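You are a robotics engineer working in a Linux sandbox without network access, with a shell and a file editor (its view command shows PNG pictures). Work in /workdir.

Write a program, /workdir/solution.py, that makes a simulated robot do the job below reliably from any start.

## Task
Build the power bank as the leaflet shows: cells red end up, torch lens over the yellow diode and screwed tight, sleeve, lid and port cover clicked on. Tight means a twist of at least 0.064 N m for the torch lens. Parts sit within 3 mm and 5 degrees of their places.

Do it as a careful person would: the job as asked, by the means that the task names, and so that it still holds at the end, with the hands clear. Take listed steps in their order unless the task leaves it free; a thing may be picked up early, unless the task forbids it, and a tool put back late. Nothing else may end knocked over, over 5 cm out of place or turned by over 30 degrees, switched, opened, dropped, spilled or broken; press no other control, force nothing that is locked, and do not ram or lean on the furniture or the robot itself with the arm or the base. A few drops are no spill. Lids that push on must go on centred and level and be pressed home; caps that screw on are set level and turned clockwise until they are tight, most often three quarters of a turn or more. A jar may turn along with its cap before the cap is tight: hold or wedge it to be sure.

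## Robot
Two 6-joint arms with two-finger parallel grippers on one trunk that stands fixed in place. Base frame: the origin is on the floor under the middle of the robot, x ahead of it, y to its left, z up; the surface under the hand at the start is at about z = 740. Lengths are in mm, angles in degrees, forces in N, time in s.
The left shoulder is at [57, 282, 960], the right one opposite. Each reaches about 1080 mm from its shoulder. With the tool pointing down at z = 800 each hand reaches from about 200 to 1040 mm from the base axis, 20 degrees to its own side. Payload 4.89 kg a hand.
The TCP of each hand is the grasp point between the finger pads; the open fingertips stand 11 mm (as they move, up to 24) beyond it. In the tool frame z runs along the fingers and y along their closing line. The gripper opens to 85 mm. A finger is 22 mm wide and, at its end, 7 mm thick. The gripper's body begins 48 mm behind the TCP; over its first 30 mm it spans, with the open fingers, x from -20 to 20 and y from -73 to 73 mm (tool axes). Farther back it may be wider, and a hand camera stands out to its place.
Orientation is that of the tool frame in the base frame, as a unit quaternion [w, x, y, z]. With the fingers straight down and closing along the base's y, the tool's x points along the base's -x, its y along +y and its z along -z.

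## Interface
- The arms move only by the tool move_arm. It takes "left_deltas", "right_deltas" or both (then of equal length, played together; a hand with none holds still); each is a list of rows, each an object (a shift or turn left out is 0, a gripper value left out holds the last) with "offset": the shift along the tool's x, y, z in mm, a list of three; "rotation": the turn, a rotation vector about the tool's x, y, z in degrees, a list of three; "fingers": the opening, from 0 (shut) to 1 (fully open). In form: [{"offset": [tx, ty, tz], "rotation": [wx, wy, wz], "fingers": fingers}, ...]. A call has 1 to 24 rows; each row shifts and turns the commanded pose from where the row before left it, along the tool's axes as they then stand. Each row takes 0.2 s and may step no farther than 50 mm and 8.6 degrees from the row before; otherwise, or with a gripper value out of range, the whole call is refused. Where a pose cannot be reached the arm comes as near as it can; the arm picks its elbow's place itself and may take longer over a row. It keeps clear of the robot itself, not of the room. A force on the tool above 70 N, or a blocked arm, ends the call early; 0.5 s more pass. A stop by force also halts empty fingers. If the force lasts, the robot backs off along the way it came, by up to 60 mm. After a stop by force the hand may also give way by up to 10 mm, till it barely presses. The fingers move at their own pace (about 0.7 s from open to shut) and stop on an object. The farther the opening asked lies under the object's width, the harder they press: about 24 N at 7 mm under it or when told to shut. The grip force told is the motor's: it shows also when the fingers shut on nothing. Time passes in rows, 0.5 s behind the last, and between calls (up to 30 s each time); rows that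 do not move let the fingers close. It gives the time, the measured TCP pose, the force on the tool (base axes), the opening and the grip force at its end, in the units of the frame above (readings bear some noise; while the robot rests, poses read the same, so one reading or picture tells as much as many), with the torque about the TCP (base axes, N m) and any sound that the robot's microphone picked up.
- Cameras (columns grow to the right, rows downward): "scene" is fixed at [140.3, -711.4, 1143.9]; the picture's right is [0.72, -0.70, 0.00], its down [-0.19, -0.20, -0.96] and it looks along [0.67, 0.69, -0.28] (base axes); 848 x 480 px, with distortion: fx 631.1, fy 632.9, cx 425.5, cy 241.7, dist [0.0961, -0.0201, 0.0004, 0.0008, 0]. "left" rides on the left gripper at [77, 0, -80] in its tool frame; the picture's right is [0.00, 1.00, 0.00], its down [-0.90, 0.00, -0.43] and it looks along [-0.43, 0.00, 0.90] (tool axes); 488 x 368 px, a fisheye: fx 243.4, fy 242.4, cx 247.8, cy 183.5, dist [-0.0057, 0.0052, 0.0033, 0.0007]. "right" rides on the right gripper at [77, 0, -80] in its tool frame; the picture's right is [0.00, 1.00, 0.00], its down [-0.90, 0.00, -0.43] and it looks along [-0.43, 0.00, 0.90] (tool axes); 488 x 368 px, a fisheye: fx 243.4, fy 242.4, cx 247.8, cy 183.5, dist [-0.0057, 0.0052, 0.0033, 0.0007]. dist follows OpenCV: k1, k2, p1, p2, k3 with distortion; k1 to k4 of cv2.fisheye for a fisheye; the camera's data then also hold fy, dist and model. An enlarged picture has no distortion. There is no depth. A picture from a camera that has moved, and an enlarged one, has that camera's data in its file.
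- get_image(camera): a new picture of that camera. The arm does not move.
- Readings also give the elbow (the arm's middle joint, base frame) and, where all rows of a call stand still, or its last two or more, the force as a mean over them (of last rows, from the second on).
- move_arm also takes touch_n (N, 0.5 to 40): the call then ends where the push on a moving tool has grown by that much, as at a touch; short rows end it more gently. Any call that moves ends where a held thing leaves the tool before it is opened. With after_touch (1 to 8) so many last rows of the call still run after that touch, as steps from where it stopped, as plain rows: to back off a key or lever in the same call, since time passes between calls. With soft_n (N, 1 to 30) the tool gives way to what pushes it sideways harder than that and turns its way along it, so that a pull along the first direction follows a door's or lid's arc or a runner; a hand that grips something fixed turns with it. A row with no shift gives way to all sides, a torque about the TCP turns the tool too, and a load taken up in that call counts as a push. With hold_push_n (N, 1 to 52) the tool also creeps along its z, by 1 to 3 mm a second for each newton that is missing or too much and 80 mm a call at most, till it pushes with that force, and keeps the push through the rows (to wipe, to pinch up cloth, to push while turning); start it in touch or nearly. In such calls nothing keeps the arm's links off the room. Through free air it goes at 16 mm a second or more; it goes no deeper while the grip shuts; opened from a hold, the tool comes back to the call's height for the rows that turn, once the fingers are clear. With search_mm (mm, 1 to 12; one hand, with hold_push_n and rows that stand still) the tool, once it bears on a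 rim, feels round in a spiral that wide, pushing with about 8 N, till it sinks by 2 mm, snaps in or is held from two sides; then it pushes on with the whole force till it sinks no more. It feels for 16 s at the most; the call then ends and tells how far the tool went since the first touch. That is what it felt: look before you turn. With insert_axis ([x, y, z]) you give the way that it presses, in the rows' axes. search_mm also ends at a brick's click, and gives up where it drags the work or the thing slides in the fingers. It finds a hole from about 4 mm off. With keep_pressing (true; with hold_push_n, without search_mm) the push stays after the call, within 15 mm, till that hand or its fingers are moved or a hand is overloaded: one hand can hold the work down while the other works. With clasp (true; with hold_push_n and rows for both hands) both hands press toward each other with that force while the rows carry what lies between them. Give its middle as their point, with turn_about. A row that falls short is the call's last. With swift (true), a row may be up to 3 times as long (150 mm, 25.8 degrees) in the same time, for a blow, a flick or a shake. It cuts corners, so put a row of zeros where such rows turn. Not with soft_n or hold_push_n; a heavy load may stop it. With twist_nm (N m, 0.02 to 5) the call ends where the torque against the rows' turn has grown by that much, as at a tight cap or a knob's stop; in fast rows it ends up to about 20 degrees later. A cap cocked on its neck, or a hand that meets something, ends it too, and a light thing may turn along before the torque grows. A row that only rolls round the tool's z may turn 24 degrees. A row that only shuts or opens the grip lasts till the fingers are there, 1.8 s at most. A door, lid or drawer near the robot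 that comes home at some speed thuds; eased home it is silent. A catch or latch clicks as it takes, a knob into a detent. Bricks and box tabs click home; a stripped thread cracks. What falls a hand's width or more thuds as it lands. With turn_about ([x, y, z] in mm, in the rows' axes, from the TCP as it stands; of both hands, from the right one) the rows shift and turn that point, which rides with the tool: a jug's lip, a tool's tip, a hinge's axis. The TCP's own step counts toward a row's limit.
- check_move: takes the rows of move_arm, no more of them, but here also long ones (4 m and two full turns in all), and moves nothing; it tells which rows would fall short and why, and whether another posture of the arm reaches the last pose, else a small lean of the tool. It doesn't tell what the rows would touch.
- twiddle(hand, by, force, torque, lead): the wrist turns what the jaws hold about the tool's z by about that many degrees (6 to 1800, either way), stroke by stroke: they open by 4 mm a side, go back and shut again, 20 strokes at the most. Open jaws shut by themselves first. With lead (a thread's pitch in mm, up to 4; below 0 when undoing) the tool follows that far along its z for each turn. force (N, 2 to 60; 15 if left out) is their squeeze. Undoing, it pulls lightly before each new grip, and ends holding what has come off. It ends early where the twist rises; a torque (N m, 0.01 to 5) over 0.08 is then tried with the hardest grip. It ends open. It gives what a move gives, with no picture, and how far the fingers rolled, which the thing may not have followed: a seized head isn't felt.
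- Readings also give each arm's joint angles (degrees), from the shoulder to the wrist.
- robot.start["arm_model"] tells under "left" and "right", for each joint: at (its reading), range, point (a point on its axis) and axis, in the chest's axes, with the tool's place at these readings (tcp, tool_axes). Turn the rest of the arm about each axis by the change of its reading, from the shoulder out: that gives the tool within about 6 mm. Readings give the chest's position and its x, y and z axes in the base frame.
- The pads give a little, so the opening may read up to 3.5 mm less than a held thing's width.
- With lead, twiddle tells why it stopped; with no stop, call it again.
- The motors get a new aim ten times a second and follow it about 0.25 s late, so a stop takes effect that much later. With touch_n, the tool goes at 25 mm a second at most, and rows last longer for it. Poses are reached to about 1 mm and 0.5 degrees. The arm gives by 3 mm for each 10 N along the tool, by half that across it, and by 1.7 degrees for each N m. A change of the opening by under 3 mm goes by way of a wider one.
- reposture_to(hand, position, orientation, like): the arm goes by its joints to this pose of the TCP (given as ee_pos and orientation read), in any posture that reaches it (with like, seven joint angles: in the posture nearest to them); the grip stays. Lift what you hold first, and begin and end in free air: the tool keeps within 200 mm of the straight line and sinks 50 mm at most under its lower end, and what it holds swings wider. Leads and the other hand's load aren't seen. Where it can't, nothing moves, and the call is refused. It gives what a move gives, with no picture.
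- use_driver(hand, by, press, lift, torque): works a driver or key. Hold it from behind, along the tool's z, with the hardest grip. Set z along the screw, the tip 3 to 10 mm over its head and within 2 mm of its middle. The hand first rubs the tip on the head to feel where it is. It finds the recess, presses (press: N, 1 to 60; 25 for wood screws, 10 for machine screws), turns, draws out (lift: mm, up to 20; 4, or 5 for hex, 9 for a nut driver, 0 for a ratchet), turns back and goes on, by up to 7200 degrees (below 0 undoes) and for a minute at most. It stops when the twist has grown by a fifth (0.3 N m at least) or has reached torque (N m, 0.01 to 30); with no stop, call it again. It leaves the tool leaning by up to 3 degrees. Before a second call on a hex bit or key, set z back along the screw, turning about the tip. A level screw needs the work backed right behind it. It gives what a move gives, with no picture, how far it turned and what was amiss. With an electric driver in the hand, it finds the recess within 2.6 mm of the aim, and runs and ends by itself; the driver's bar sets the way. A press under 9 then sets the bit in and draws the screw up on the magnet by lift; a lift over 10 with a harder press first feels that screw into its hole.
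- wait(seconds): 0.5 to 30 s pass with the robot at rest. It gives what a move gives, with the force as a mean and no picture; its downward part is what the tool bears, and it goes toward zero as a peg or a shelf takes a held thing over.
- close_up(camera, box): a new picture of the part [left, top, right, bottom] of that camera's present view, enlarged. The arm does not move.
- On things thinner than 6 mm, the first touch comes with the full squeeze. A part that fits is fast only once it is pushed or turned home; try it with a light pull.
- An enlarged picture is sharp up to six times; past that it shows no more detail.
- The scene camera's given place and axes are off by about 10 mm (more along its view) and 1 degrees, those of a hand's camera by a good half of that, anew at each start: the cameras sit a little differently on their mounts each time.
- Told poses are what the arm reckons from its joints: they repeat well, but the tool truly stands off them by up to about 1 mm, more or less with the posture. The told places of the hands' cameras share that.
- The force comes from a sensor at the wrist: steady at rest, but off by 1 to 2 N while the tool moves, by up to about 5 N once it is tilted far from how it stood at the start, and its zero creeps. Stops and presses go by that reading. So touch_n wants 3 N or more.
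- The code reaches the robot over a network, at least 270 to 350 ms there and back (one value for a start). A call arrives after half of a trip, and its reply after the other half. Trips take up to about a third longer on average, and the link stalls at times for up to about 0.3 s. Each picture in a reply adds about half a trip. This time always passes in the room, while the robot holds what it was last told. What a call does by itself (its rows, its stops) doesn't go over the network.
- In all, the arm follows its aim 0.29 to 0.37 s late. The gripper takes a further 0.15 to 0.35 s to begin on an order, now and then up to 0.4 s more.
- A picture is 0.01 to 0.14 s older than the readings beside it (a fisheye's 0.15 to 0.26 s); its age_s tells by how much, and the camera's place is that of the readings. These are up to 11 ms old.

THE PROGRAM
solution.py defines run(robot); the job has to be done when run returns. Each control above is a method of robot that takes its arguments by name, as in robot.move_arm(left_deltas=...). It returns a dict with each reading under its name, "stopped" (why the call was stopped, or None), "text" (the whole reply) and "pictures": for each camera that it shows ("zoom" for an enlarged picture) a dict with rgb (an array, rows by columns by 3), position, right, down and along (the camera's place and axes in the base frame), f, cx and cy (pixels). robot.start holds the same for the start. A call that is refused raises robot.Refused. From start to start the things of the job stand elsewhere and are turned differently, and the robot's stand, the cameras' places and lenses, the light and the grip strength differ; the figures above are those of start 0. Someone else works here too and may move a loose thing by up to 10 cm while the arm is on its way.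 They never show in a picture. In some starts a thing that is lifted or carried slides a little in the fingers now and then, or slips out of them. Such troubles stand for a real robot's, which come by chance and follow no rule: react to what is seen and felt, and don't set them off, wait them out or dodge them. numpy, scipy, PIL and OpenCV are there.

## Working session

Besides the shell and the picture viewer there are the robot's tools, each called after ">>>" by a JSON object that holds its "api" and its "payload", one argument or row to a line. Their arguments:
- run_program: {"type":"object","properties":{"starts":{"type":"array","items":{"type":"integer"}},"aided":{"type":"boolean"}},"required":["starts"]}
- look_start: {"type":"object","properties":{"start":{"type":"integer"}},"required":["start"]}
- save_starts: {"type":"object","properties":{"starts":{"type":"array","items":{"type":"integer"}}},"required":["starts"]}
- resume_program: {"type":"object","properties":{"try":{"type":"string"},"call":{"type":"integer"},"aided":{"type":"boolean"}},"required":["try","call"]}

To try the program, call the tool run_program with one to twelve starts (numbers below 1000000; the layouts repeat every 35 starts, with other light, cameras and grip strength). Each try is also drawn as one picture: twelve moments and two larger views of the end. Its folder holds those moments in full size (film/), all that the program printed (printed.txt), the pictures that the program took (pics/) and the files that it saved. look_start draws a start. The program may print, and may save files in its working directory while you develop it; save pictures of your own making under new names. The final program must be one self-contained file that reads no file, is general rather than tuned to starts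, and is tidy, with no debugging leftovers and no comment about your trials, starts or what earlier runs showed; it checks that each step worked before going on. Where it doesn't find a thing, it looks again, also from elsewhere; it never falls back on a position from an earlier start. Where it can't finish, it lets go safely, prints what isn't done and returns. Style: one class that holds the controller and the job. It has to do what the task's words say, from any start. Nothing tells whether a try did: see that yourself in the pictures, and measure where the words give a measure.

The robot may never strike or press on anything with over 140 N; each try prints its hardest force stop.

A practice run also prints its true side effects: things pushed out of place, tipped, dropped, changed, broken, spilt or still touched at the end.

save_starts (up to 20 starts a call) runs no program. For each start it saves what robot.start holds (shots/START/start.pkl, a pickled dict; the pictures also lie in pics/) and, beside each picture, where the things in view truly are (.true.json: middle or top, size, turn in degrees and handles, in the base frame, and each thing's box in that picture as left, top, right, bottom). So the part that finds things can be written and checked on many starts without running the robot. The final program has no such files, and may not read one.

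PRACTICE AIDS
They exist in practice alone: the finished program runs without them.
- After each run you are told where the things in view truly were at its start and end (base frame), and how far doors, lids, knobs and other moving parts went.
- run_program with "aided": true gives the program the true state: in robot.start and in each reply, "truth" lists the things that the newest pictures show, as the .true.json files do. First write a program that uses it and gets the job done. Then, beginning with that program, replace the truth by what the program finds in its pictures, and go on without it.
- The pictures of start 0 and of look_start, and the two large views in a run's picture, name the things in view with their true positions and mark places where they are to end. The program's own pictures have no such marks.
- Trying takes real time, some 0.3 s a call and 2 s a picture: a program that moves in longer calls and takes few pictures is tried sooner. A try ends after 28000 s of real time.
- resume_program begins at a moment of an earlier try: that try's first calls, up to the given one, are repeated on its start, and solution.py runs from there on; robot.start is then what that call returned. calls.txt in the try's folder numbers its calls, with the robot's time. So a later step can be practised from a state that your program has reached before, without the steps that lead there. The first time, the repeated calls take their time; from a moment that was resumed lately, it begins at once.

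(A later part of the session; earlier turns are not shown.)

View /workdir/tmp/b.png

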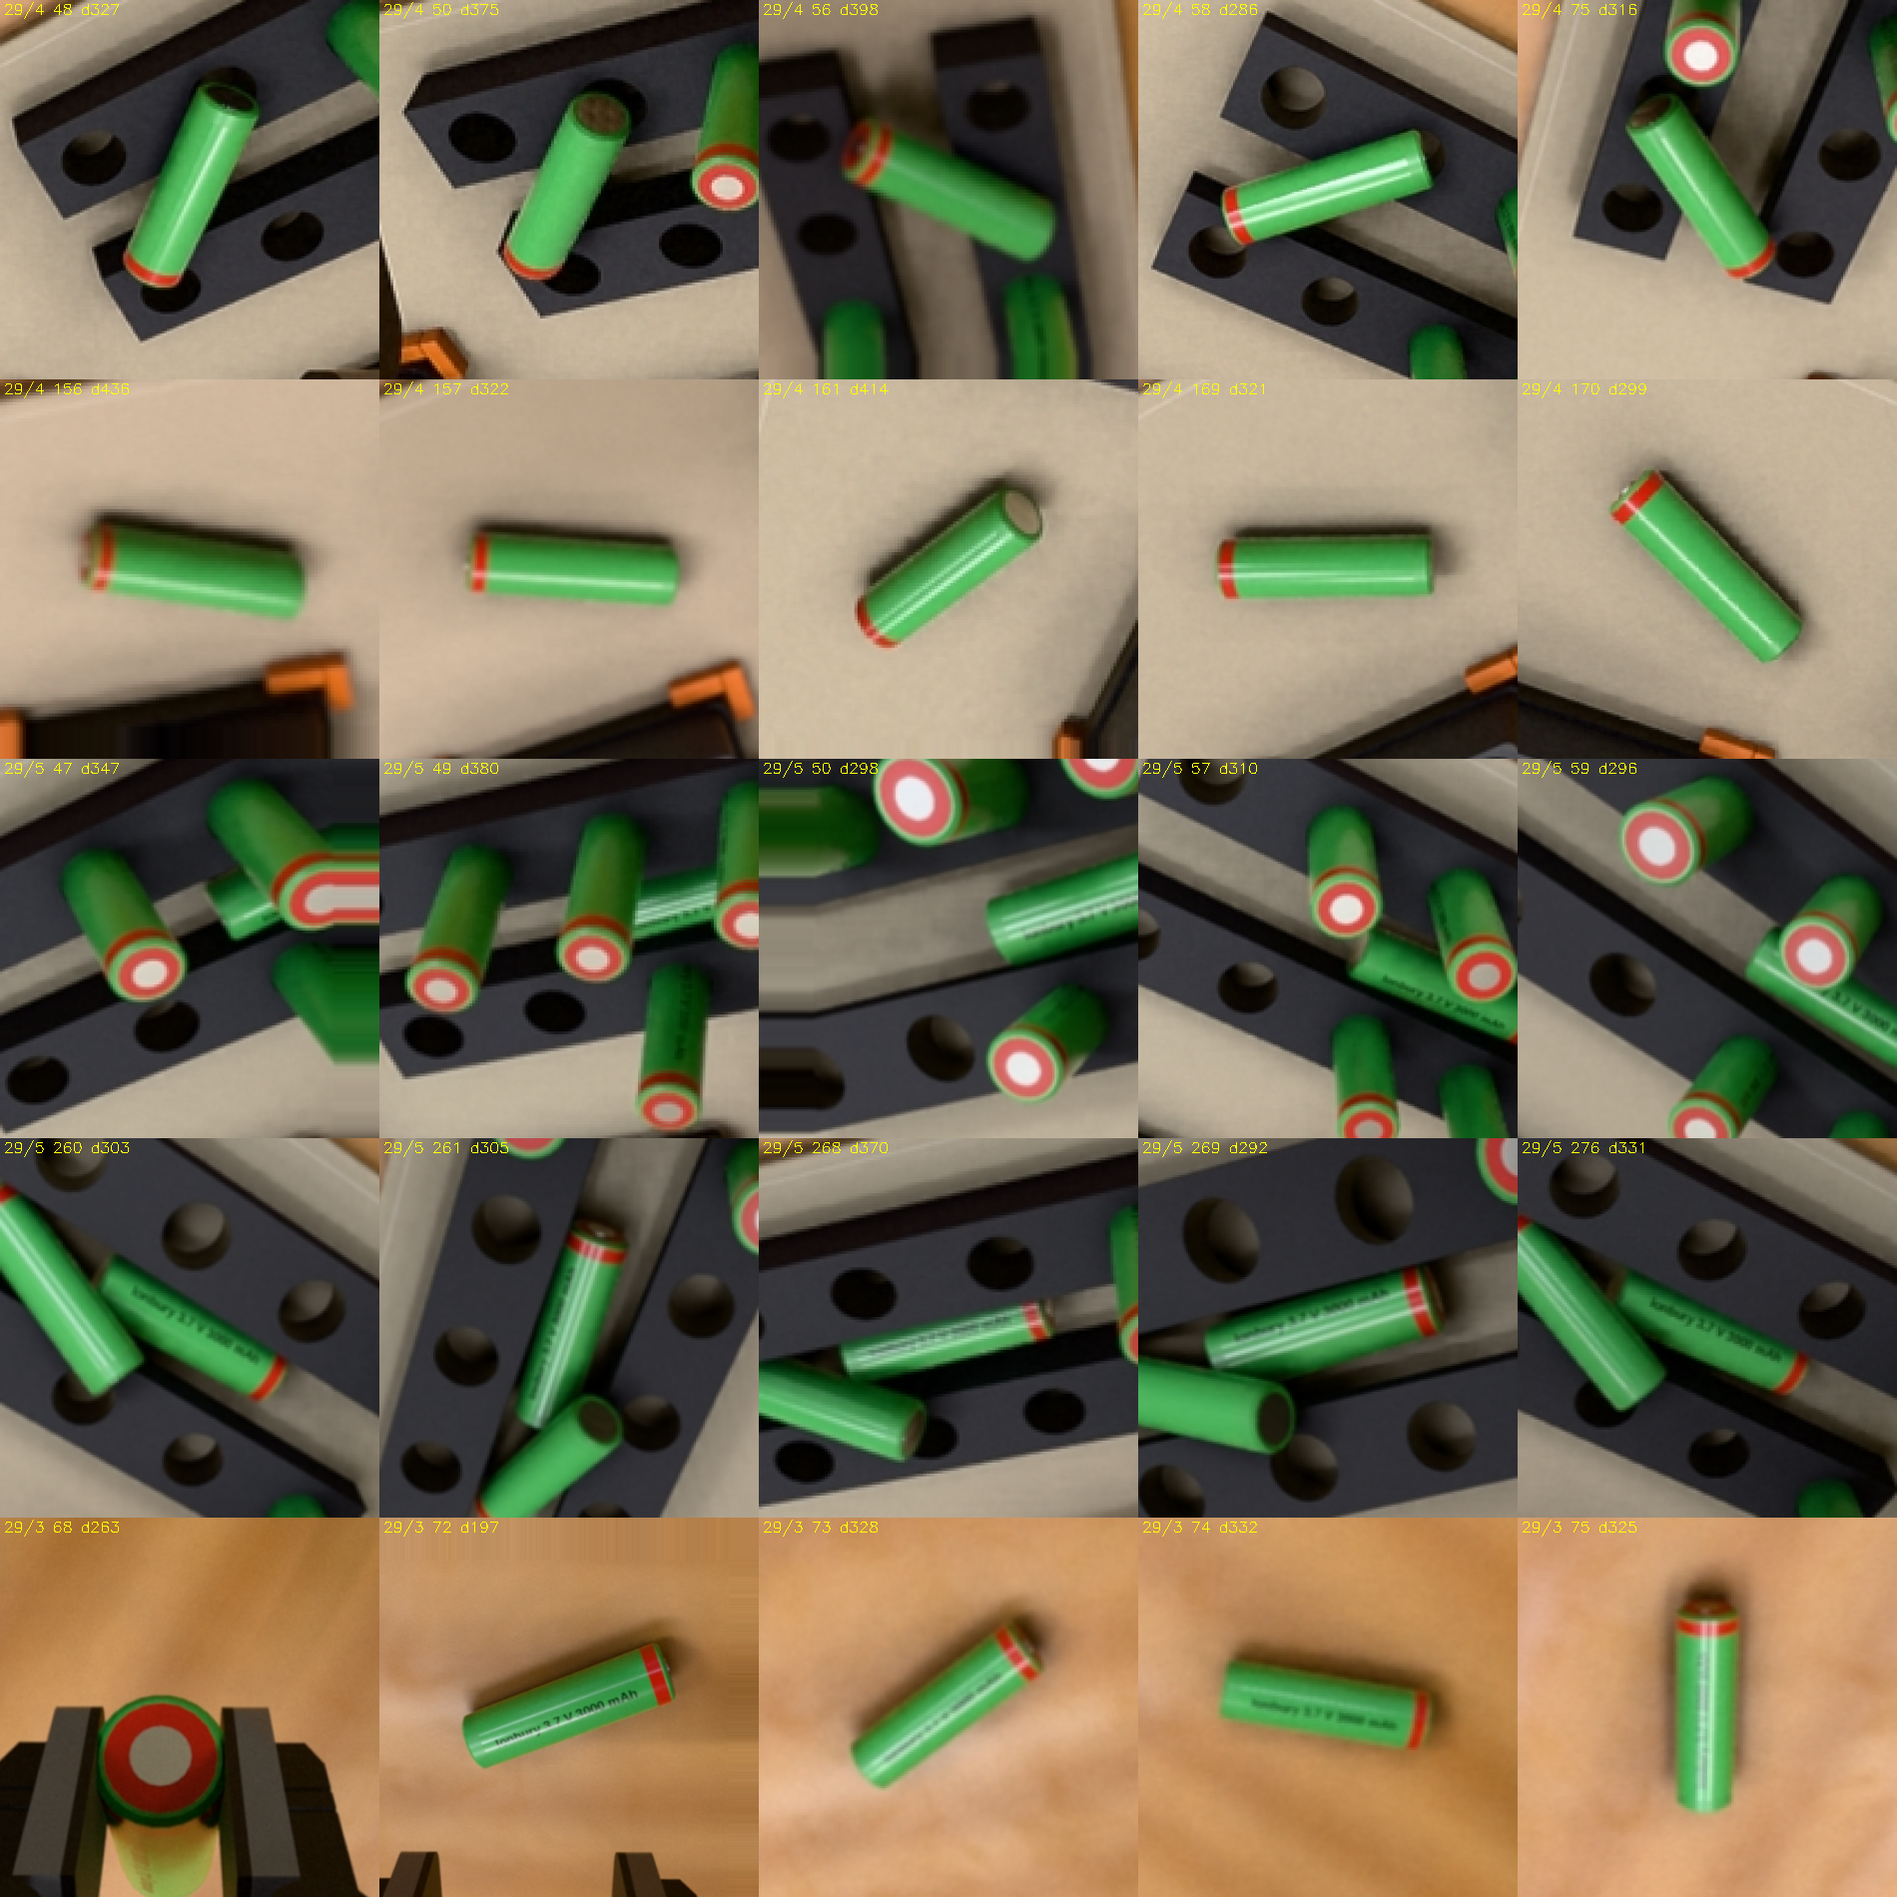

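View /workdir/tmp/a.png

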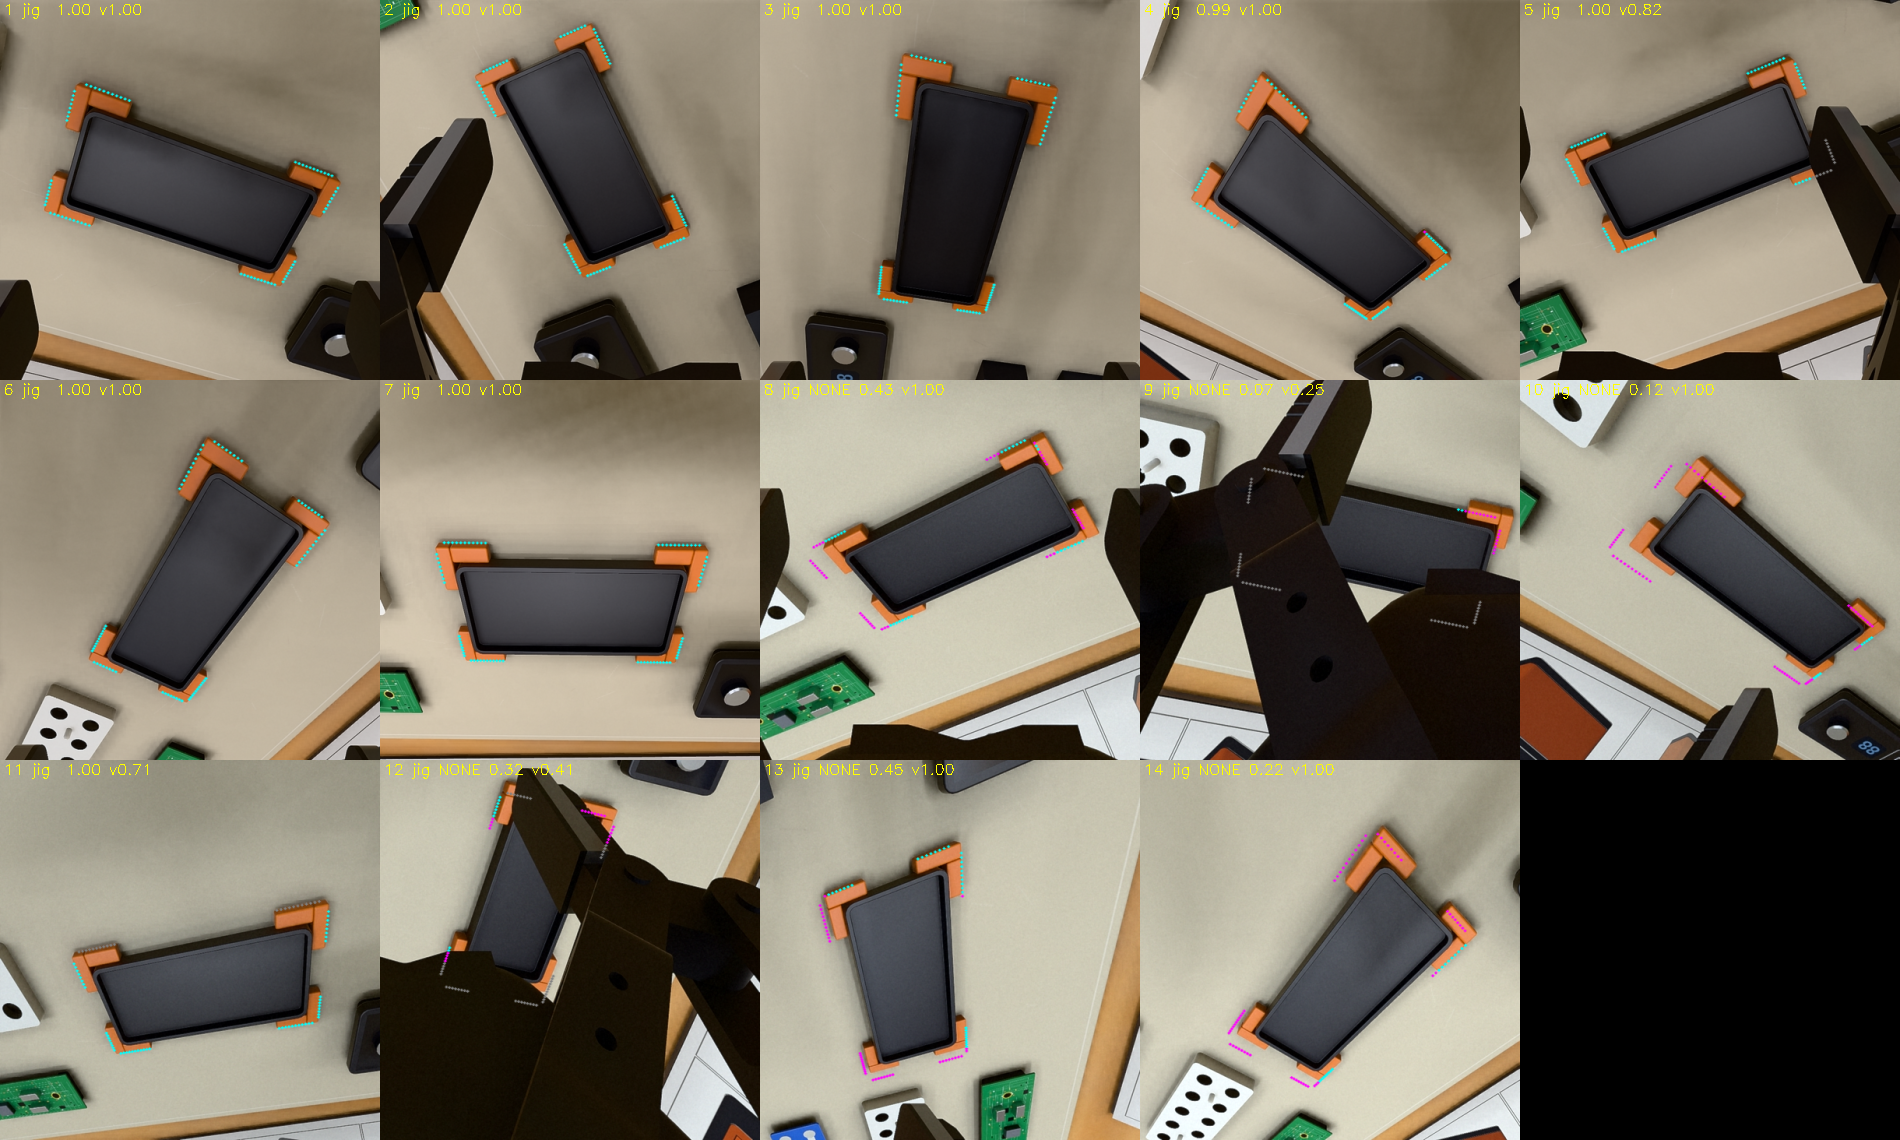

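```bash
cd /workdir; ls; ls src dev; wc -l src/*; cat dev/build.sh; cat solution.py; nproc; free -g
```

```text
dev
ef.py
lib0.py
m1.py
m2.py
m3.py
m4.py
m5.py
m6.py
mont.py
pics
runs
shots
solution.py
src
start0
tmp
truthlist.py
dev:
__pycache__
build.sh
core.py
cv.py
ed.py
fv.py
lay.py
log.sh
ph.py
resume.txt
sh.py
sv.py
tv.py
wrap.py

src:
a_geometry.py
b_parts.py
c_vision.py
d_robot.py
e_job.py
f_class.py
  135 src/a_geometry.py
  106 src/b_parts.py
  144 src/c_vision.py
   83 src/d_robot.py
  110 src/e_job.py
  544 src/f_class.py
 1122 total
cd /workdir; cat src/a_geometry.py src/b_parts.py src/c_vision.py src/d_robot.py src/e_job.py src/f_class.py > dev/core.py; python -m py_compile dev/core.py
import sys; sys.path.insert(0,'/workdir/dev')
import wrap
def run(robot):
    wrap.main(robot)
2
               total        used        free      shared  buff/cache   available
Mem:               3           0           3           0           0           3
Swap:              0           0           0
```

```bash
cd /workdir; cat src/a_*; cat src/b_*
```

```text
"""Builds the power bank of the leaflet with two arms and their hand cameras.

Lengths are in mm, angles in degrees and forces in N. Poses are 4 x 4 matrices. A part's own
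frame lies in the middle of its underside, with x along its long side and z up.
"""
import itertools
from types import SimpleNamespace as Record

import cv2
import numpy as np
from scipy.optimize import least_squares
from scipy.spatial.transform import Rotation

inv = np.linalg.inv
norm = np.linalg.norm

UP = np.array([0.0, 0.0, 1.0])
FINGERS_DOWN = np.diag([-1.0, 1.0, -1.0, 1.0])


# Poses

def frame(position, axes):
    pose = np.eye(4)
    pose[:3, :3], pose[:3, 3] = axes, position
    return pose


def rigid(x=0.0, y=0.0, z=0.0, yaw=0.0, pitch=0.0):
    cy, sy = np.cos(np.radians(yaw)), np.sin(np.radians(yaw))
    cp, sp = np.cos(np.radians(pitch)), np.sin(np.radians(pitch))
    return np.array([[cy * cp, -sy, cy * sp, x], [sy * cp, cy, sy * sp, y],
                     [-sp, 0, cp, z], [0, 0, 0, 1]])


def nudge(change):
    """The pose of a shift and a rotation vector, given as six numbers."""
    return frame(change[:3], cv2.Rodrigues(np.radians(change[3:6]))[0])


def shifted(pose, shift):
    return frame(pose[:3, 3] + shift, pose[:3, :3])


def carried(pose, points):
    return np.asarray(points) @ pose[:3, :3].T + pose[:3, 3]


def unit(vectors):
    return vectors / (norm(vectors, axis=-1, keepdims=True) + 1e-12)


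def turn_between(first, second):
    """The rotation vector from one pose to another, in the first one's axes."""
    return Rotation.from_matrix(first[:3, :3].T @ second[:3, :3]).as_rotvec(degrees=True)


def heading(vector):
    return np.degrees(np.arctan2(vector[1], vector[0]))


def slant(first, second=UP):
    return np.degrees(np.arccos(np.clip(first @ second, -1, 1)))


def wrapped(angle):
    return (angle + 180) % 360 - 180


# Solids: rows of middle (3), axes (9), half sizes (3) and whether it is a cylinder (1)

def block(xs, ys, zs, cylinder=False):
    spans = np.array([xs, ys, zs], float)
    return np.r_[spans.mean(1), np.eye(3).ravel(), abs(spans[:, 1] - spans[:, 0]) / 2, cylinder][None]


def slab(length, width, low, high, x=0.0, y=0.0, cylinder=False):
    return block((x - length / 2, x + length / 2), (y - width / 2, y + width / 2), (low, high), cylinder)


def post(diameter, low, high, x=0.0, y=0.0):
    return slab(diameter, diameter, low, high, x, y, cylinder=True)


def walls(length, width, low, high, thickness):
    return np.vstack([slab(thickness, width, low, high, x=s * (length - thickness) / 2) for s in (-1, 1)]
                     + [slab(length, thickness, low, high, y=s * (width - thickness) / 2) for s in (-1, 1)])


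def posed(pose, solids):
    axes = solids[:, 3:12].reshape(-1, 3) @ pose[:3, :3].T
    return np.c_[carried(pose, solids[:, :3]), axes.reshape(-1, 9), solids[:, 12:]]


def grown(solids, margin):
    return np.c_[solids[:, :12], np.maximum(solids[:, 12:15] + margin, 0.01), solids[:, 15]]


def extent(solids, directions):
    """How far each solid reaches from its middle along each of its directions."""
    spans = abs(directions @ solids[:, 3:12].reshape(-1, 3, 3).transpose(0, 2, 1)) * solids[:, None, 12:15]
    across = np.where(solids[:, 15:] > 0, np.hypot(spans[..., 0], spans[..., 1]), spans[..., 0] + spans[..., 1])
    return across + spans[..., 2]


def clearance(movers, obstacles, enough=30.0):
    """A lower bound of the distance between two sets of solids; below zero they overlap."""
    sizes = [extent(solids, np.eye(3)[None]) for solids in (movers, obstacles)]
    rough = abs(movers[:, None, :3] - obstacles[None, :, :3]) - sizes[0][:, None] - sizes[1][None]
    i, j = np.nonzero(rough.max(2) < enough)
    if not len(i):
        return enough
    first, second = movers[i], obstacles[j]
    a, b = first[:, 3:12].reshape(-1, 3, 3), second[:, 3:12].reshape(-1, 3, 3)
    crossed = unit(np.cross(a[:, :, None], b[:, None]).reshape(-1, 9, 3))
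    directions = np.concatenate([a, b, crossed], 1)
    apart = abs((directions * (first[:, None, :3] - second[:, None, :3])).sum(2))
    gaps = apart - extent(first, directions) - extent(second, directions)
    return min(enough, np.where(norm(directions, axis=2) > 0.5, gaps, -np.inf).max(1).min())


def hidden(points, eye, solids):
    """Which of the points the solids hide from the eye."""
    around, size = np.vstack([points, eye]), extent(solids, np.eye(3)[None])
    solids = solids[((solids[:, :3] + size > around.min(0)) & (solids[:, :3] - size < around.max(0))).all(1)]
    axes = solids[:, 3:12].reshape(-1, 3, 3)
    start = np.einsum("sij,sj->si", axes, eye - solids[:, :3]) / solids[:, 12:15]
    ray = ((points - eye) @ axes.reshape(-1, 3).T).reshape(len(points), len(solids), 3) / solids[:, 12:15] + 1e-12
    low, high = (-np.sign(ray) - start) / ray, (np.sign(ray) - start) / ray
    enter, leave = np.maximum(low.max(2), 0), np.minimum(high.min(2), 0.995)
    nearest = -(ray[..., :2] * start[:, :2]).sum(2) / (ray[..., :2] ** 2).sum(2)
    off_axis = norm(start[:, :2] + np.clip(nearest, enter, leave)[..., None] * ray[..., :2], axis=2)
    return ((enter < leave) & ((solids[:, 15] == 0) | (off_axis < 1))).any(1)


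# Edges: rows of point (3), tangent (3), the colour that is stronger inside (3), the direction
# from which alone the edge shows (3), the radius of a curved silhouette, its weight and its play (1 each)

BRIGHT = np.array([1, 1, 1]) / 3
RED = np.array([1.0, -1.0, 0.0])
GREEN = np.array([-1.0, 1.0, 0.0])
BLUE = np.array([-1.0, 0.0, 1.0])
WHITE = np.array([0.0, 0.0, 1.0])
WARM = np.array([1.0, 0.0, 0.0])
NEAR, FAR = 1, -1


def edges(points, tangents, colour, side=0, radius=0.0, weight=1.0, play=0.3):
    tangents = np.broadcast_to(unit(np.asarray(tangents, float)), points.shape)
    column = np.ones((len(points), 1))
    return np.c_[points, tangents, column * colour, side * np.cross(tangents, UP), column * (radius, weight, play)]


def line(start, end, colour, spacing=4.0, **style):
    way = np.subtract(end, start)
    count = max(2, round(norm(way) / spacing))
    return edges(start + (np.arange(count)[:, None] + 0.5) / count * way, way, colour, **style)


def ring(radius, z, colour, x=0.0, y=0.0, count=12, **style):
    angles = (np.arange(count) + 0.5) * 2 * np.pi / count
    cos, sin = np.cos(angles), np.sin(angles)
    return edges(np.c_[x + radius * cos, y + radius * sin, z + 0 * cos], np.c_[-sin, cos, 0 * cos], colour, **style)


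def border(length, width, z, colour, corner=4.0, x=0.0, y=0.0, **style):
    a, b = length / 2, width / 2
    sides = [((corner - a, -b), (a - corner, -b)), ((a, corner - b), (a, b - corner)),
             ((a - corner, b), (corner - a, b)), ((-a, b - corner), (-a, corner - b))]
    return np.vstack([line((x + p[0], y + p[1], z), (x + q[0], y + q[1], z), colour, **style) for p, q in sides])


def outline(length, width, low, high, colour, **style):
    return np.vstack([border(length, width, high, colour, side=FAR, **style),
                      border(length, width, low, colour, side=NEAR, **style)])


def printed_frame(length, width, z, **style):
    return np.vstack([border(length + s, width + s, z, s * BRIGHT, play=1.0, weight=0.6, **style) for s in (-1, 1)])


BORES = [(21.4 * i, 10.7 * j) for j in (1, -1) for i in range(-2, 3)]
PEGS = (-32.1, 32.1)
NECK, PORTS = 38.0, -26.2


def plate_edges(colour):
    pads = np.vstack([ring(5.05, 2.2, -colour, x, y) for x, y in BORES])
    return [outline(107, 42.8, 0, 2, colour), pads[abs(pads[:, 3]) > 0.6]]


def jig_edges():
    blocks = outline(129.3, 64.75, 2.4, 6.6, RED, corner=1.5, spacing=2, radius=1)
    return [blocks[(abs(blocks[:, 0]) > 42) & (abs(blocks[:, 1]) > 14)]]


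def cell_top(x=0.0, y=0.0, play=0.3):
    return np.vstack([ring(7.5, 65.5, RED, x, y, 20, play=play), ring(4.1, 66, -RED, x, y, play=play)])


def kind(name, height, period, solids, *looks):
    """A kind of part: the turn after which it is the same again, its solids and its edges in one or more looks."""
    solids = np.vstack(solids)
    return Record(name=name, height=height, period=period, solids=solids,
                  looks=[Record(edges=np.vstack(look), solids=grown(solids, -1), height=height) for look in looks])


def deep_holder(cells):
    """The deep holder with so many cells in it; only the empty bores look dark."""
    bores = [ring(9.6, 30, -BRIGHT, x, y, 12 + cells) for x, y in BORES[cells:]]
    return kind("deep holder", 30, 180, [slab(110, 46, 0, 30)],
                bores + [border(110, 46, 30, -BRIGHT, side=FAR, weight=0 if cells else 0.5)])


KINDS = {kind.name: kind for kind in (
    kind("jig", 7, 180, [slab(130, 66, 0, 5), walls(116, 52, 0, 10, 2)], jig_edges()),
    kind("minus plate", 2, 180, [slab(107, 42.8, 0, 2)], plate_edges(BLUE)),
    deep_holder(0),
    kind("cell", 65, 0, [post(18, 0, 65)],
         [cell_top(), ring(9, 1.6, GREEN, count=24, side=NEAR, weight=0)]
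         + [line((0, 0, a), (0, 0, b), GREEN, radius=9.2, weight=0) for a, b in ((2, 54), (54, 2))]),
    kind("cell pack", 65, 180, [slab(104, 40, 0, 65)], [cell_top(x, y, 1.0) for x, y in BORES]),
    kind("shallow holder", 11.5, 180, [slab(110, 46, 0, 11.5)] + [post(4, 11.5, 19.5, x) for x in PEGS],
         [ring(5.2, 11.5, -WHITE, x, y, 8) for x, y in BORES] + [border(110, 46, 11.5, WHITE)]),
    kind("plus plate", 2, 180, [slab(107, 42.8, 0, 2)], plate_edges(RED)),
    kind("circuit board", 1.6, 360, [slab(98, 36, 0, 1.6), post(11.6, 1.6, 4.5, 42.4)],
         [outline(98.1, 36.2, 1, 1.7, GREEN, corner=2), ring(5.5, 5.4, WARM, 42.4, count=24, side=FAR),
          ring(5.5, 1.6, WARM, 42.4, count=24, side=NEAR)]),
    kind("sleeve", 74, 180, [walls(116, 52, 0, 74, 2)],
         [outline(116.1, 51.7, 0.5, 74.1, RED, corner=6), border(111.2, 46.7, 74, -WARM, corner=5)]),
    kind("lid", 14, 360, [slab(116, 52, 0, 14), post(14, 14, 20, NECK)],
         [border(115.9, 51.5, 13.5, -BRIGHT, corner=6, side=FAR), ring(6.9, 20.1, BRIGHT, NECK, count=20, side=FAR),
          printed_frame(27.9, 35, 14, x=-25.9)]
         + [printed_frame(12.3, 5.4, 14, x=-25.9, y=y, corner=1.5) for y in (-6.6, 6.6)]),
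    kind("torch lens", 15, 0, [post(25, 0, 14)],
         [ring(9.5, 15.1, 3 * GREEN, count=24), ring(11.8, 14.9, BLUE + BRIGHT / 3, count=24, side=FAR)],
         [ring(11.95, 14.3, WHITE, count=24)]),
    kind("port cover", 4, 180, [slab(34, 26, 0, 4), slab(24, 12, 4, 14)], [outline(33.6, 25.8, 1, 4.2, RED, spacing=2)]),
)}
```

```bash
cd /workdir; cat src/c_*
```

```text
# Matching edge models to pictures

def make_view(picture, mount, blockers):
    """A close-up with the camera's corrected pose and the solids that may block its sight."""
    left, _, right = np.linalg.svd(np.array([picture["right"], picture["down"], picture["along"]]).T)
    camera = frame(picture["position"], left @ right) @ mount
    image = cv2.GaussianBlur(picture["rgb"].astype(np.float32), (0, 0), 0.8)
    return Record(image=image, camera=camera, f=picture["f"], centre=(picture["cx"], picture["cy"]), blockers=blockers)


def pixels(view, points):
    seen = carried(inv(view.camera), points)
    return view.centre + view.f * seen[..., :2] / np.maximum(seen[..., 2:], 1.0)


def framed(view, points):
    spots = pixels(view, points)
    return ((spots > 3) & (spots < np.array(view.image.shape[1::-1]) - 4)).all(-1)


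def colours_at(view, points, image=None):
    spots = pixels(view, points).astype(np.float32)
    return cv2.remap(view.image if image is None else image, spots, None, cv2.INTER_LINEAR,
                     borderMode=cv2.BORDER_REPLICATE)


def facing_edges(view, model, pose):
    """The model's edges as the camera would see them; normals lie across the line of sight."""
    points, tangents, colours, faces, radii, weights, plays = np.split(model.edges, [3, 6, 9, 12, 13, 14], axis=1)
    points, tangents, faces = carried(pose, points), tangents @ pose[:3, :3].T, faces @ pose[:3, :3].T
    sight = view.camera[:3, 3] - points
    shows = (np.where(faces.any(1, keepdims=True) | (radii > 0), faces, pose[:3, 2]) * sight).sum(1) >= 0
    normals = unit(np.cross(tangents, sight))
    return Record(points=(points + radii * normals)[shows], tangents=tangents[shows], normals=normals[shows],
                  colours=colours[shows], weights=weights[shows, 0], plays=plays[shows, 0],
                  pixel=norm(sight[shows], axis=1) / view.f)


def find_edges(view, model, pose, reach, blockers):
    """How far from each edge of the model, along its normal, the picture shows that edge."""
    seen = facing_edges(view, model, pose)
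    blockers = np.vstack([blockers, view.blockers, posed(pose, model.solids)])
    seen.visible = framed(view, seen.points) & ~hidden(seen.points + 0.5 * pose[:3, 2], view.camera[:3, 3], blockers)
    reach = np.maximum(reach, 2 * seen.pixel)[:, None]
    offsets = np.linspace(-1, 1, 33) * reach
    track = seen.points[:, None] + offsets[..., None] * seen.normals[:, None]

    def contrast(direction, beside=0.0):
        step = (seen.pixel[:, None] * direction)[:, None]
        change = colours_at(view, track + beside - step) - colours_at(view, track + beside + step)
        return (change * seen.colours[:, None]).sum(2)

    along = (seen.pixel[:, None] * seen.tangents)[:, None]
    across = (contrast(seen.normals, along) + contrast(seen.normals, -along)) / 2
    peaks = (across[:, 1:-1] >= across[:, :-2]) & (across[:, 1:-1] > across[:, 2:])
    best = 1 + np.argmax(peaks * across[:, 1:-1] * np.exp(-np.linspace(-1, 1, 31) ** 2), 1)
    rows = np.arange(len(best))
    before, peak, after = (across[rows, best + k] for k in (-1, 0, 1))
    between = np.clip((before - after) / np.minimum(before - 2 * peak + after, -1e-6) / 2, -1, 1)
    seen.offsets = offsets[rows, best] + between * reach[:, 0] / 16
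    seen.found = (seen.visible & peaks[rows, best - 1] & (peak > 3)
                  & (abs(contrast(seen.tangents)[rows, best]) < 0.7 * peak))
    return seen


def robust_step(slopes, offsets, scale, spread, drift):
    """The change that best removes the offsets, given how far each unknown is expected to drift."""
    change = np.zeros(len(spread))
    noise = 0.15 * np.sqrt(max(len(offsets), 20) / 20)
    for _ in range(5):
        weights = 1 / (1 + ((offsets - slopes @ change) / scale) ** 2) / noise ** 2
        change = np.linalg.solve(slopes.T * weights @ slopes + np.diag(spread ** -2.0),
                                 slopes.T * weights @ offsets - drift / spread ** 2)
    return change


def edge_slopes(seen, pose):
    """How each found edge moves along its normal as everything shifts and turns about the pose."""
    normals, points = seen.normals[seen.found] @ pose[:3, :3], carried(inv(pose), seen.points[seen.found])
    return np.c_[normals, np.radians(np.cross(points, normals))]


def fit_model(views, model, pose, spread, others, mount_spread=None, reaches=(3, 2, 1.5, 1, 0.7, 0.7), least=0.4):
    """Refines a pose, and on request the camera's mount.

    The score is the share of the visible edges that agree; at least the given share of all edges counts as visible.
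    """
    spread = np.r_[spread, [1e-4] * 6 if mount_spread is None else mount_spread]
    drift, mount = np.zeros(12), np.eye(4)
    for reach in reaches:
        slopes, offsets, agreeing, visible, facing = [], [], 0, 0, 0
        for view in views:
            view = Record(**{**vars(view), "camera": view.camera @ mount})
            seen = find_edges(view, model, pose, reach, others)
            slopes.append(np.c_[edge_slopes(seen, pose), -edge_slopes(seen, view.camera)])
            offsets.append(seen.offsets[seen.found])
            agreeing += seen.weights @ (seen.found & (abs(seen.offsets) < seen.plays + 0.6 * seen.pixel))
            visible += seen.weights @ seen.visible
            facing += seen.weights.sum()
        change = robust_step(np.vstack(slopes), np.concatenate(offsets), reach / 3, spread, drift)
        pose, mount, drift = pose @ nudge(change[:6]), mount @ nudge(change[6:]), drift + change
    return Record(pose=pose, mount=mount, score=agreeing / max(visible, least * facing, 1), visible=visible / max(facing, 1))


def merit(fit):
    return fit.score * (2 + fit.visible)


def propose(view, model, guess, radius, yaws, count):
    """Poses within a radius of the guess, in its plane, at which the picture resembles the model."""
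    size = norm(model.edges[:, :2], axis=1).max() + 3
    step = (0.7 if size < 30 else 1.5) * (1.4 if radius > 100 else 1)
    plane = guess @ rigid(z=model.height)
    half, span = int(size / step) + 1, int(radius / step)
    ticks = np.arange(-half - span, half + span + 1) * step
    ground = carried(plane, np.dstack([*np.meshgrid(ticks, ticks), np.zeros((len(ticks),) * 2)]))
    blur = 0.4 * step * view.f / norm(view.camera[:3, 3] - plane[:3, 3])
    flat = colours_at(view, ground, cv2.GaussianBlur(view.image, (0, 0), blur))
    inside = framed(view, ground)[..., None]
    fields, scores, eye = {}, [], carried(inv(plane), view.camera[:3, 3])
    for yaw in yaws:
        seen = facing_edges(view, model, guess @ rigid(yaw=yaw))
        points, tangents = carried(inv(plane), seen.points), seen.tangents @ plane[:3, :3]
        level = (abs(points[:, 2]) < 10) & (seen.weights > 0)
        points = points + (eye - points) * (points[:, 2:] / (points[:, 2:] - eye[2]))
        cells = np.clip(np.round(points[:, :2] / step).astype(int) + half, 0, 2 * half)
        score = np.zeros((2 * span + 1,) * 2, np.float32)
        for colour in map(tuple, np.unique(seen.colours[level], axis=0)):
            if colour not in fields:
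                slope = np.dstack(np.gradient(flat @ colour)[::-1]) * inside
                slope /= np.hypot(norm(slope, axis=2, keepdims=True), 3)
                fields[colour] = cv2.GaussianBlur(slope.astype(np.float32), (0, 0), 0.7)
            mine = level & (seen.colours == colour).all(1)
            template = np.zeros((2 * half + 1, 2 * half + 1, 2), np.float32)
            np.add.at(template, (cells[mine, 1], cells[mine, 0]), np.c_[-tangents[mine, 1], tangents[mine, 0]])
            score += cv2.matchTemplate(fields[colour], template, cv2.TM_CCORR) / level.sum()
        scores.append(score)
    best = np.max(scores, 0)
    rows, columns = np.nonzero((best >= cv2.dilate(best, np.ones((9, 9)))) & (best > 0.2))
    return [guess @ rigid((columns[k] - span) * step, (rows[k] - span) * step,
                          yaw=yaws[np.argmax([score[rows[k], columns[k]] for score in scores])])
            for k in np.argsort(-best[rows, columns])[:count]]
```

```bash
cd /workdir; cat src/d_*; cat src/e_*
```

```text
# The hand and the arm

WRIST_TO_TCP, WRIST_LINK, SIDE_OFFSET, FULL_STRETCH = 242.0, 100.0, 134.0, 817.0
PALM = slab(40, 146, -100, -48)
HAND_BODY = np.vstack([PALM, post(76, -150, -88), block((-54, -20), (-20, 20), (-115, -72)),
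                       block((38, 101), (-15, 15), (-112, -74)), post(92, -295, -150)])


def finger_length(opening):
    """How far the fingertips stand beyond the TCP."""
    return np.interp(opening, [0, 18, 36, 46, 60, 85], [24.1, 24.4, 23.2, 21.7, 19.1, 11.1])


def finger_solids(opening, closing_to=85.0):
    tip, inner = finger_length(min(opening, closing_to)), min(opening, closing_to) / 2
    sections = ((11, 8, tip - 10, tip), (11, 13, tip - 37, tip - 10), (20, 30, -48, tip - 36))
    return np.vstack([block((-x, x), (side * inner, side * (opening / 2 + thickness)), (back, front))
                      for side in (-1, 1) for x, thickness, back, front in sections])


def hand_solids(opening, closing_to=85.0):
    return np.vstack([finger_solids(opening, closing_to), HAND_BODY])


def lowest(solids):
    return (solids[:, 2] - extent(solids, UP[None, None])[:, 0]).min()


def posture(arm, pose):
    """The stretch that is left, the turn of the last joint and the wrist's height over the shoulder."""
    wrist = pose[:3, 3] - WRIST_TO_TCP * pose[:3, 2] - arm.base
    azimuth = np.arctan2(wrist[1], wrist[0]) + arm.side * np.arcsin(SIDE_OFFSET / np.hypot(wrist[0], wrist[1]))
    outward = np.array([np.cos(azimuth), np.sin(azimuth), 0])
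    link = unit((pose[:3, 2] @ outward) * UP - pose[2, 2] * outward)
    joint = wrist - WRIST_LINK * link
    return Record(slack=FULL_STRETCH - np.hypot(joint @ outward, joint[2]), outward=outward,
                  roll=np.degrees(np.arctan2(-pose[:3, 1] @ link, -pose[:3, 0] @ link)), height=min(wrist[2], joint[2]))


def within_reach(arm, pose, slack=4.0):
    """The pose, drawn towards the shoulder as far as the arm needs."""
    for _ in range(5):
        joints = posture(arm, pose)
        if joints.slack > slack - 0.1:
            break
        pose = shifted(pose, (joints.slack - slack) * joints.outward)
    return pose


def between(arm, start, end):
    """Poses from start to end that keep the last joint within its range."""
    rolls = np.array([posture(arm, start).roll, posture(arm, end).roll])
    first, last = start @ rigid(yaw=rolls[0]), end @ rigid(yaw=rolls[1])
    shift, turn = end[:3, 3] - start[:3, 3], turn_between(first, last)
    count = 1 + int(max(norm(shift) / 40, (norm(turn) + abs(rolls[1] - rolls[0])) / 8))
    return [shifted(first, t * shift) @ nudge(np.r_[0, 0, 0, t * turn]) @ rigid(yaw=-rolls @ (1 - t, t))
            for t in np.linspace(0, 1, count + 1)]


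def column(arm, pose, rise):
    """Poses that lead from above down to a pose, without moving along the fingers' closing line."""
    way = unit(UP - pose[2, 1] * pose[:3, 1])
    return [within_reach(arm, shifted(pose, way * height), 2)
            for height in np.linspace(rise, 0, 2 + int(max(rise, 0) / 25))]


def rows_through(start, route, step):
    """The rows of move_arm for a route of poses and finger openings, and the pose after each row."""
    rows, reached = [], []
    for end in route:
        if np.isscalar(end):
            rows.append({"fingers": min(end / 85, 1.0)})
            reached.append(start)
            continue
        shift, turn = end[:3, 3] - start[:3, 3], turn_between(start, end)
        count = 1 + int(max(norm(shift) / (step + 0.01), norm(turn) / 8.4))
        for k in range(count):
            before, after = (shifted(start, shift * t) @ nudge(np.r_[0, 0, 0, turn * t])
                             for t in (k / count, (k + 1) / count))
            rows.append({"offset": (shift @ before[:3, :3] / count).tolist(), "rotation": (turn / count).tolist()})
            reached.append(after)
        start = end
    return rows, reached
# The job

def grip(width, top, tips, span=0.0, fitting=(-1, -1), x=0.0, yaws=(0,)):
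    """A way to take a part: between faces that far apart and that high, up to span beside their middle.

    tips are the heights of the fingertips, in order of preference. fitting is the hand's greatest tilt and
    shift for fitting the part; without it the grip only serves to move the part.
    """
    return Record(width=width, top=top, tips=tips, span=span, fitting=fitting, x=x, yaws=yaws)


GRIPS = {"minus plate": [grip(42.8, 2, (-2.5, 0.4), 42, (24, 30))],
         "deep holder": [grip(46, 30, (14, 20), 45, (24, 30))],
         "cell": [grip(18, 65, (49,), fitting=(24, 0))],
         "shallow holder": [grip(46, 11.5, (3, 5.5, 7.5), 45, (24, 30))],
         "plus plate": [grip(42.8, 2, (-2.5, 0.4), 42, (24, 30))],
         "circuit board": [grip(36, 1.6, (-2.5, 0.4), 42, (24, 30))],
         "sleeve": [grip(52, 74, (54,), 45, (16, 15))],
         "lid": [grip(52, 14, (6.5, 1), 45, (16, 15))],
         "torch lens": [grip(25, 14, (3,), fitting=(0, 0))],
         "port cover": [grip(12, 14, (4.2,), fitting=(16, 0)), grip(24, 14, (4.2,), yaws=(90,))]}


def step(name, on, z, lead, x=0.0, y=0.0, yaw=0.0, ledge=-np.inf, falls=False, clicks=0.0):
    """A part's place over the mat, centred on the part that it goes on.

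    lead is how far it slides in, ledge how high over that place the fingertips have to stop,
    falls whether it drops the rest of the way, and clicks the hardest push for its catch.
    """
    return Record(name=name, on=KINDS[on] if isinstance(on, str) else on, offset=rigid(x, y, z, yaw), lead=lead, ledge=ledge, falls=falls, clicks=clicks)


STEPS = [step("minus plate", "jig", 4, 0, ledge=7.5, falls=True),
         step("deep holder", "jig", 6, 4),
         *[step("cell", deep_holder(count), 6, 12, x, y, ledge=67, falls=True) for count, (x, y) in enumerate(BORES)],
         step("shallow holder", "cell pack", 61.5, 9.5),
         step("plus plate", "shallow holder", 73, 6, ledge=0),
         step("circuit board", "plus plate", 75, 4, ledge=0),
         step("sleeve", "circuit board", 10, 68, clicks=20),
         step("lid", "sleeve", 79.5, 5, clicks=24),
         step("torch lens", "lid", 93.5, 7, NECK),
         step("port cover", "lid", 93.5, 3, PORTS, yaw=90, clicks=11)]
LEVELS = {"jig": 0.0, "cell pack": 6.0, **{step.name: step.offset[2, 3] for step in STEPS}}
FEELING = [(0, 0), (1, 0), (-1, 0), (0, 1), (0, -1), (1.5, 1.5), (-1.5, 1.5), (-1.5, -1.5), (1.5, -1.5)]
THREAD_LENGTH, THREAD_PITCH = 2.8, 1.0

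# The bench around the jig, with x away from the robot and z from the mat up

TABLE_HEIGHT, MAT = 740.0, Record(xs=(-158, 116), ys=(-364, 350), thickness=8.0)
FLOOR = np.vstack([block((-500, 600), (-900, 900), (-60, -MAT.thickness)), block(MAT.xs, MAT.ys, (-30, 0))])
RACKS = np.vstack([slab(30, 212, 0, 20, x, 216) for x in (-120, -60)])
LEAFLET = posed(rigid(156, 33, -MAT.thickness, pitch=-50.5), block((0, 345), (-212, 212), (-6, 0)))
FURNITURE = np.vstack([LEAFLET, block((165, 375), (-179, 245), (-8, 0)), block((115, 119), (-358, -282), (0, 57)),
                       block((-220, 30), (-700, -389), (-8, 44)), block((-195, 5), (-680, -415), (0, 140)),
                       block((25, 310), (-700, -398), (-8, 15)),
                       block((-120, 180), (366, 600), (-8, 44)), block((-95, 155), (395, 580), (0, 110))])
SEARCH_ROUNDS = [[(x, y) for y in (-290, -100) for x in (-185, 25)] + [(x, y) for y in (90, 280) for x in (-185, 25)],
                 [(x, y) for y in (-320, -170, 0, 170, 300) for x in (-90, 140)],
                 [(x, y) for y in (-380, -200, 0, 200, 380) for x in (-280, -100, 80, 230)]]
PUT_DOWN_SPOTS = [(x, y) for x in (-235, -300) for y in (0, 130, -130, 260, -260)]

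CRUISE_HEIGHT = 82.0
GOOD_SCORE = 0.75
LENS_TORQUE = 0.095
ATTEMPTS = 8


def same_poses(kind, pose):
    """All poses in which a part would look the same."""
    return [pose @ rigid(yaw=yaw) for yaw in range(0, 360, kind.period or 15)]


def nearest(poses, wanted):
    return max(poses, key=lambda pose: np.trace(pose[:3, :3].T @ wanted[:3, :3]))


def size_of(kind):
    return norm(kind.solids[:, 12:15].max(0))


def misfit(kind, pose, place):
    """How far, at the worst, a part's middle line stands beside and above its place, and how it is turned."""
    error = inv(place) @ nearest(same_poses(kind, pose), place)
    half = kind.solids[:, 12:14].max(0)
    corners = np.array([(x * half[0], y * half[1], 0) for x in (-1, 1) for y in (-1, 1)])
    return Record(beside=norm(carried(error, kind.height / 2 * UP)[:2]), above=abs(carried(error, corners)[:, 2]).max(),
                  turn=norm(turn_between(np.eye(4), error)) if kind.period else slant(error[:3, 2]))


def grasps(kind, fitting):
    """Poses of the tool in a part's frame for fitting it or for only moving it, the handiest first.

    A hand that leans reaches farther; the part then settles square between the fingers.
    """
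    found = []
    for grip in GRIPS[kind.name]:
        steepest, farthest = grip.fitting if fitting else (48, grip.span)
        shifts = np.linspace(-grip.span, grip.span, 7) if grip.span else [0]
        yaws = [yaw + half for yaw in grip.yaws for half in ((0, 180) if kind.period == 360 else (0,))]
        for tilt, lean, shift, (rank, tip), spare, yaw in itertools.product(
                range(-48, 49, 8), (0,) if fitting else (0, -7, 7), shifts, enumerate(grip.tips), (16, 8), yaws):
            sag = (grip.width + spare + 16) / 2 * np.sin(np.radians(abs(lean)))
            if abs(tilt) > steepest or abs(shift) > farthest or lean and (not kind.period or tip + 1.7 * sag > grip.top - 3):
                continue
            middle = rigid(grip.x, 0, tip + sag + 11 * np.sin(np.radians(abs(tilt))), yaw) @ rigid(shift) @ FINGERS_DOWN
            hand = rigid(pitch=tilt) @ rigid(z=-finger_length(grip.width))
            cost = abs(tilt) / 2.5 + 1.5 * abs(lean) + abs(shift) / 4 + (shift / 15) ** 2 + 3 * rank + (16 - spare) / 2
            found.append(Record(tool=middle @ nudge([0, 0, 0, lean, 0, 0]) @ hand, hold=inv(middle @ hand),
                                width=grip.width, opening=grip.width + spare, cost=cost))
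    return sorted(found, key=lambda grasp: grasp.cost)
```

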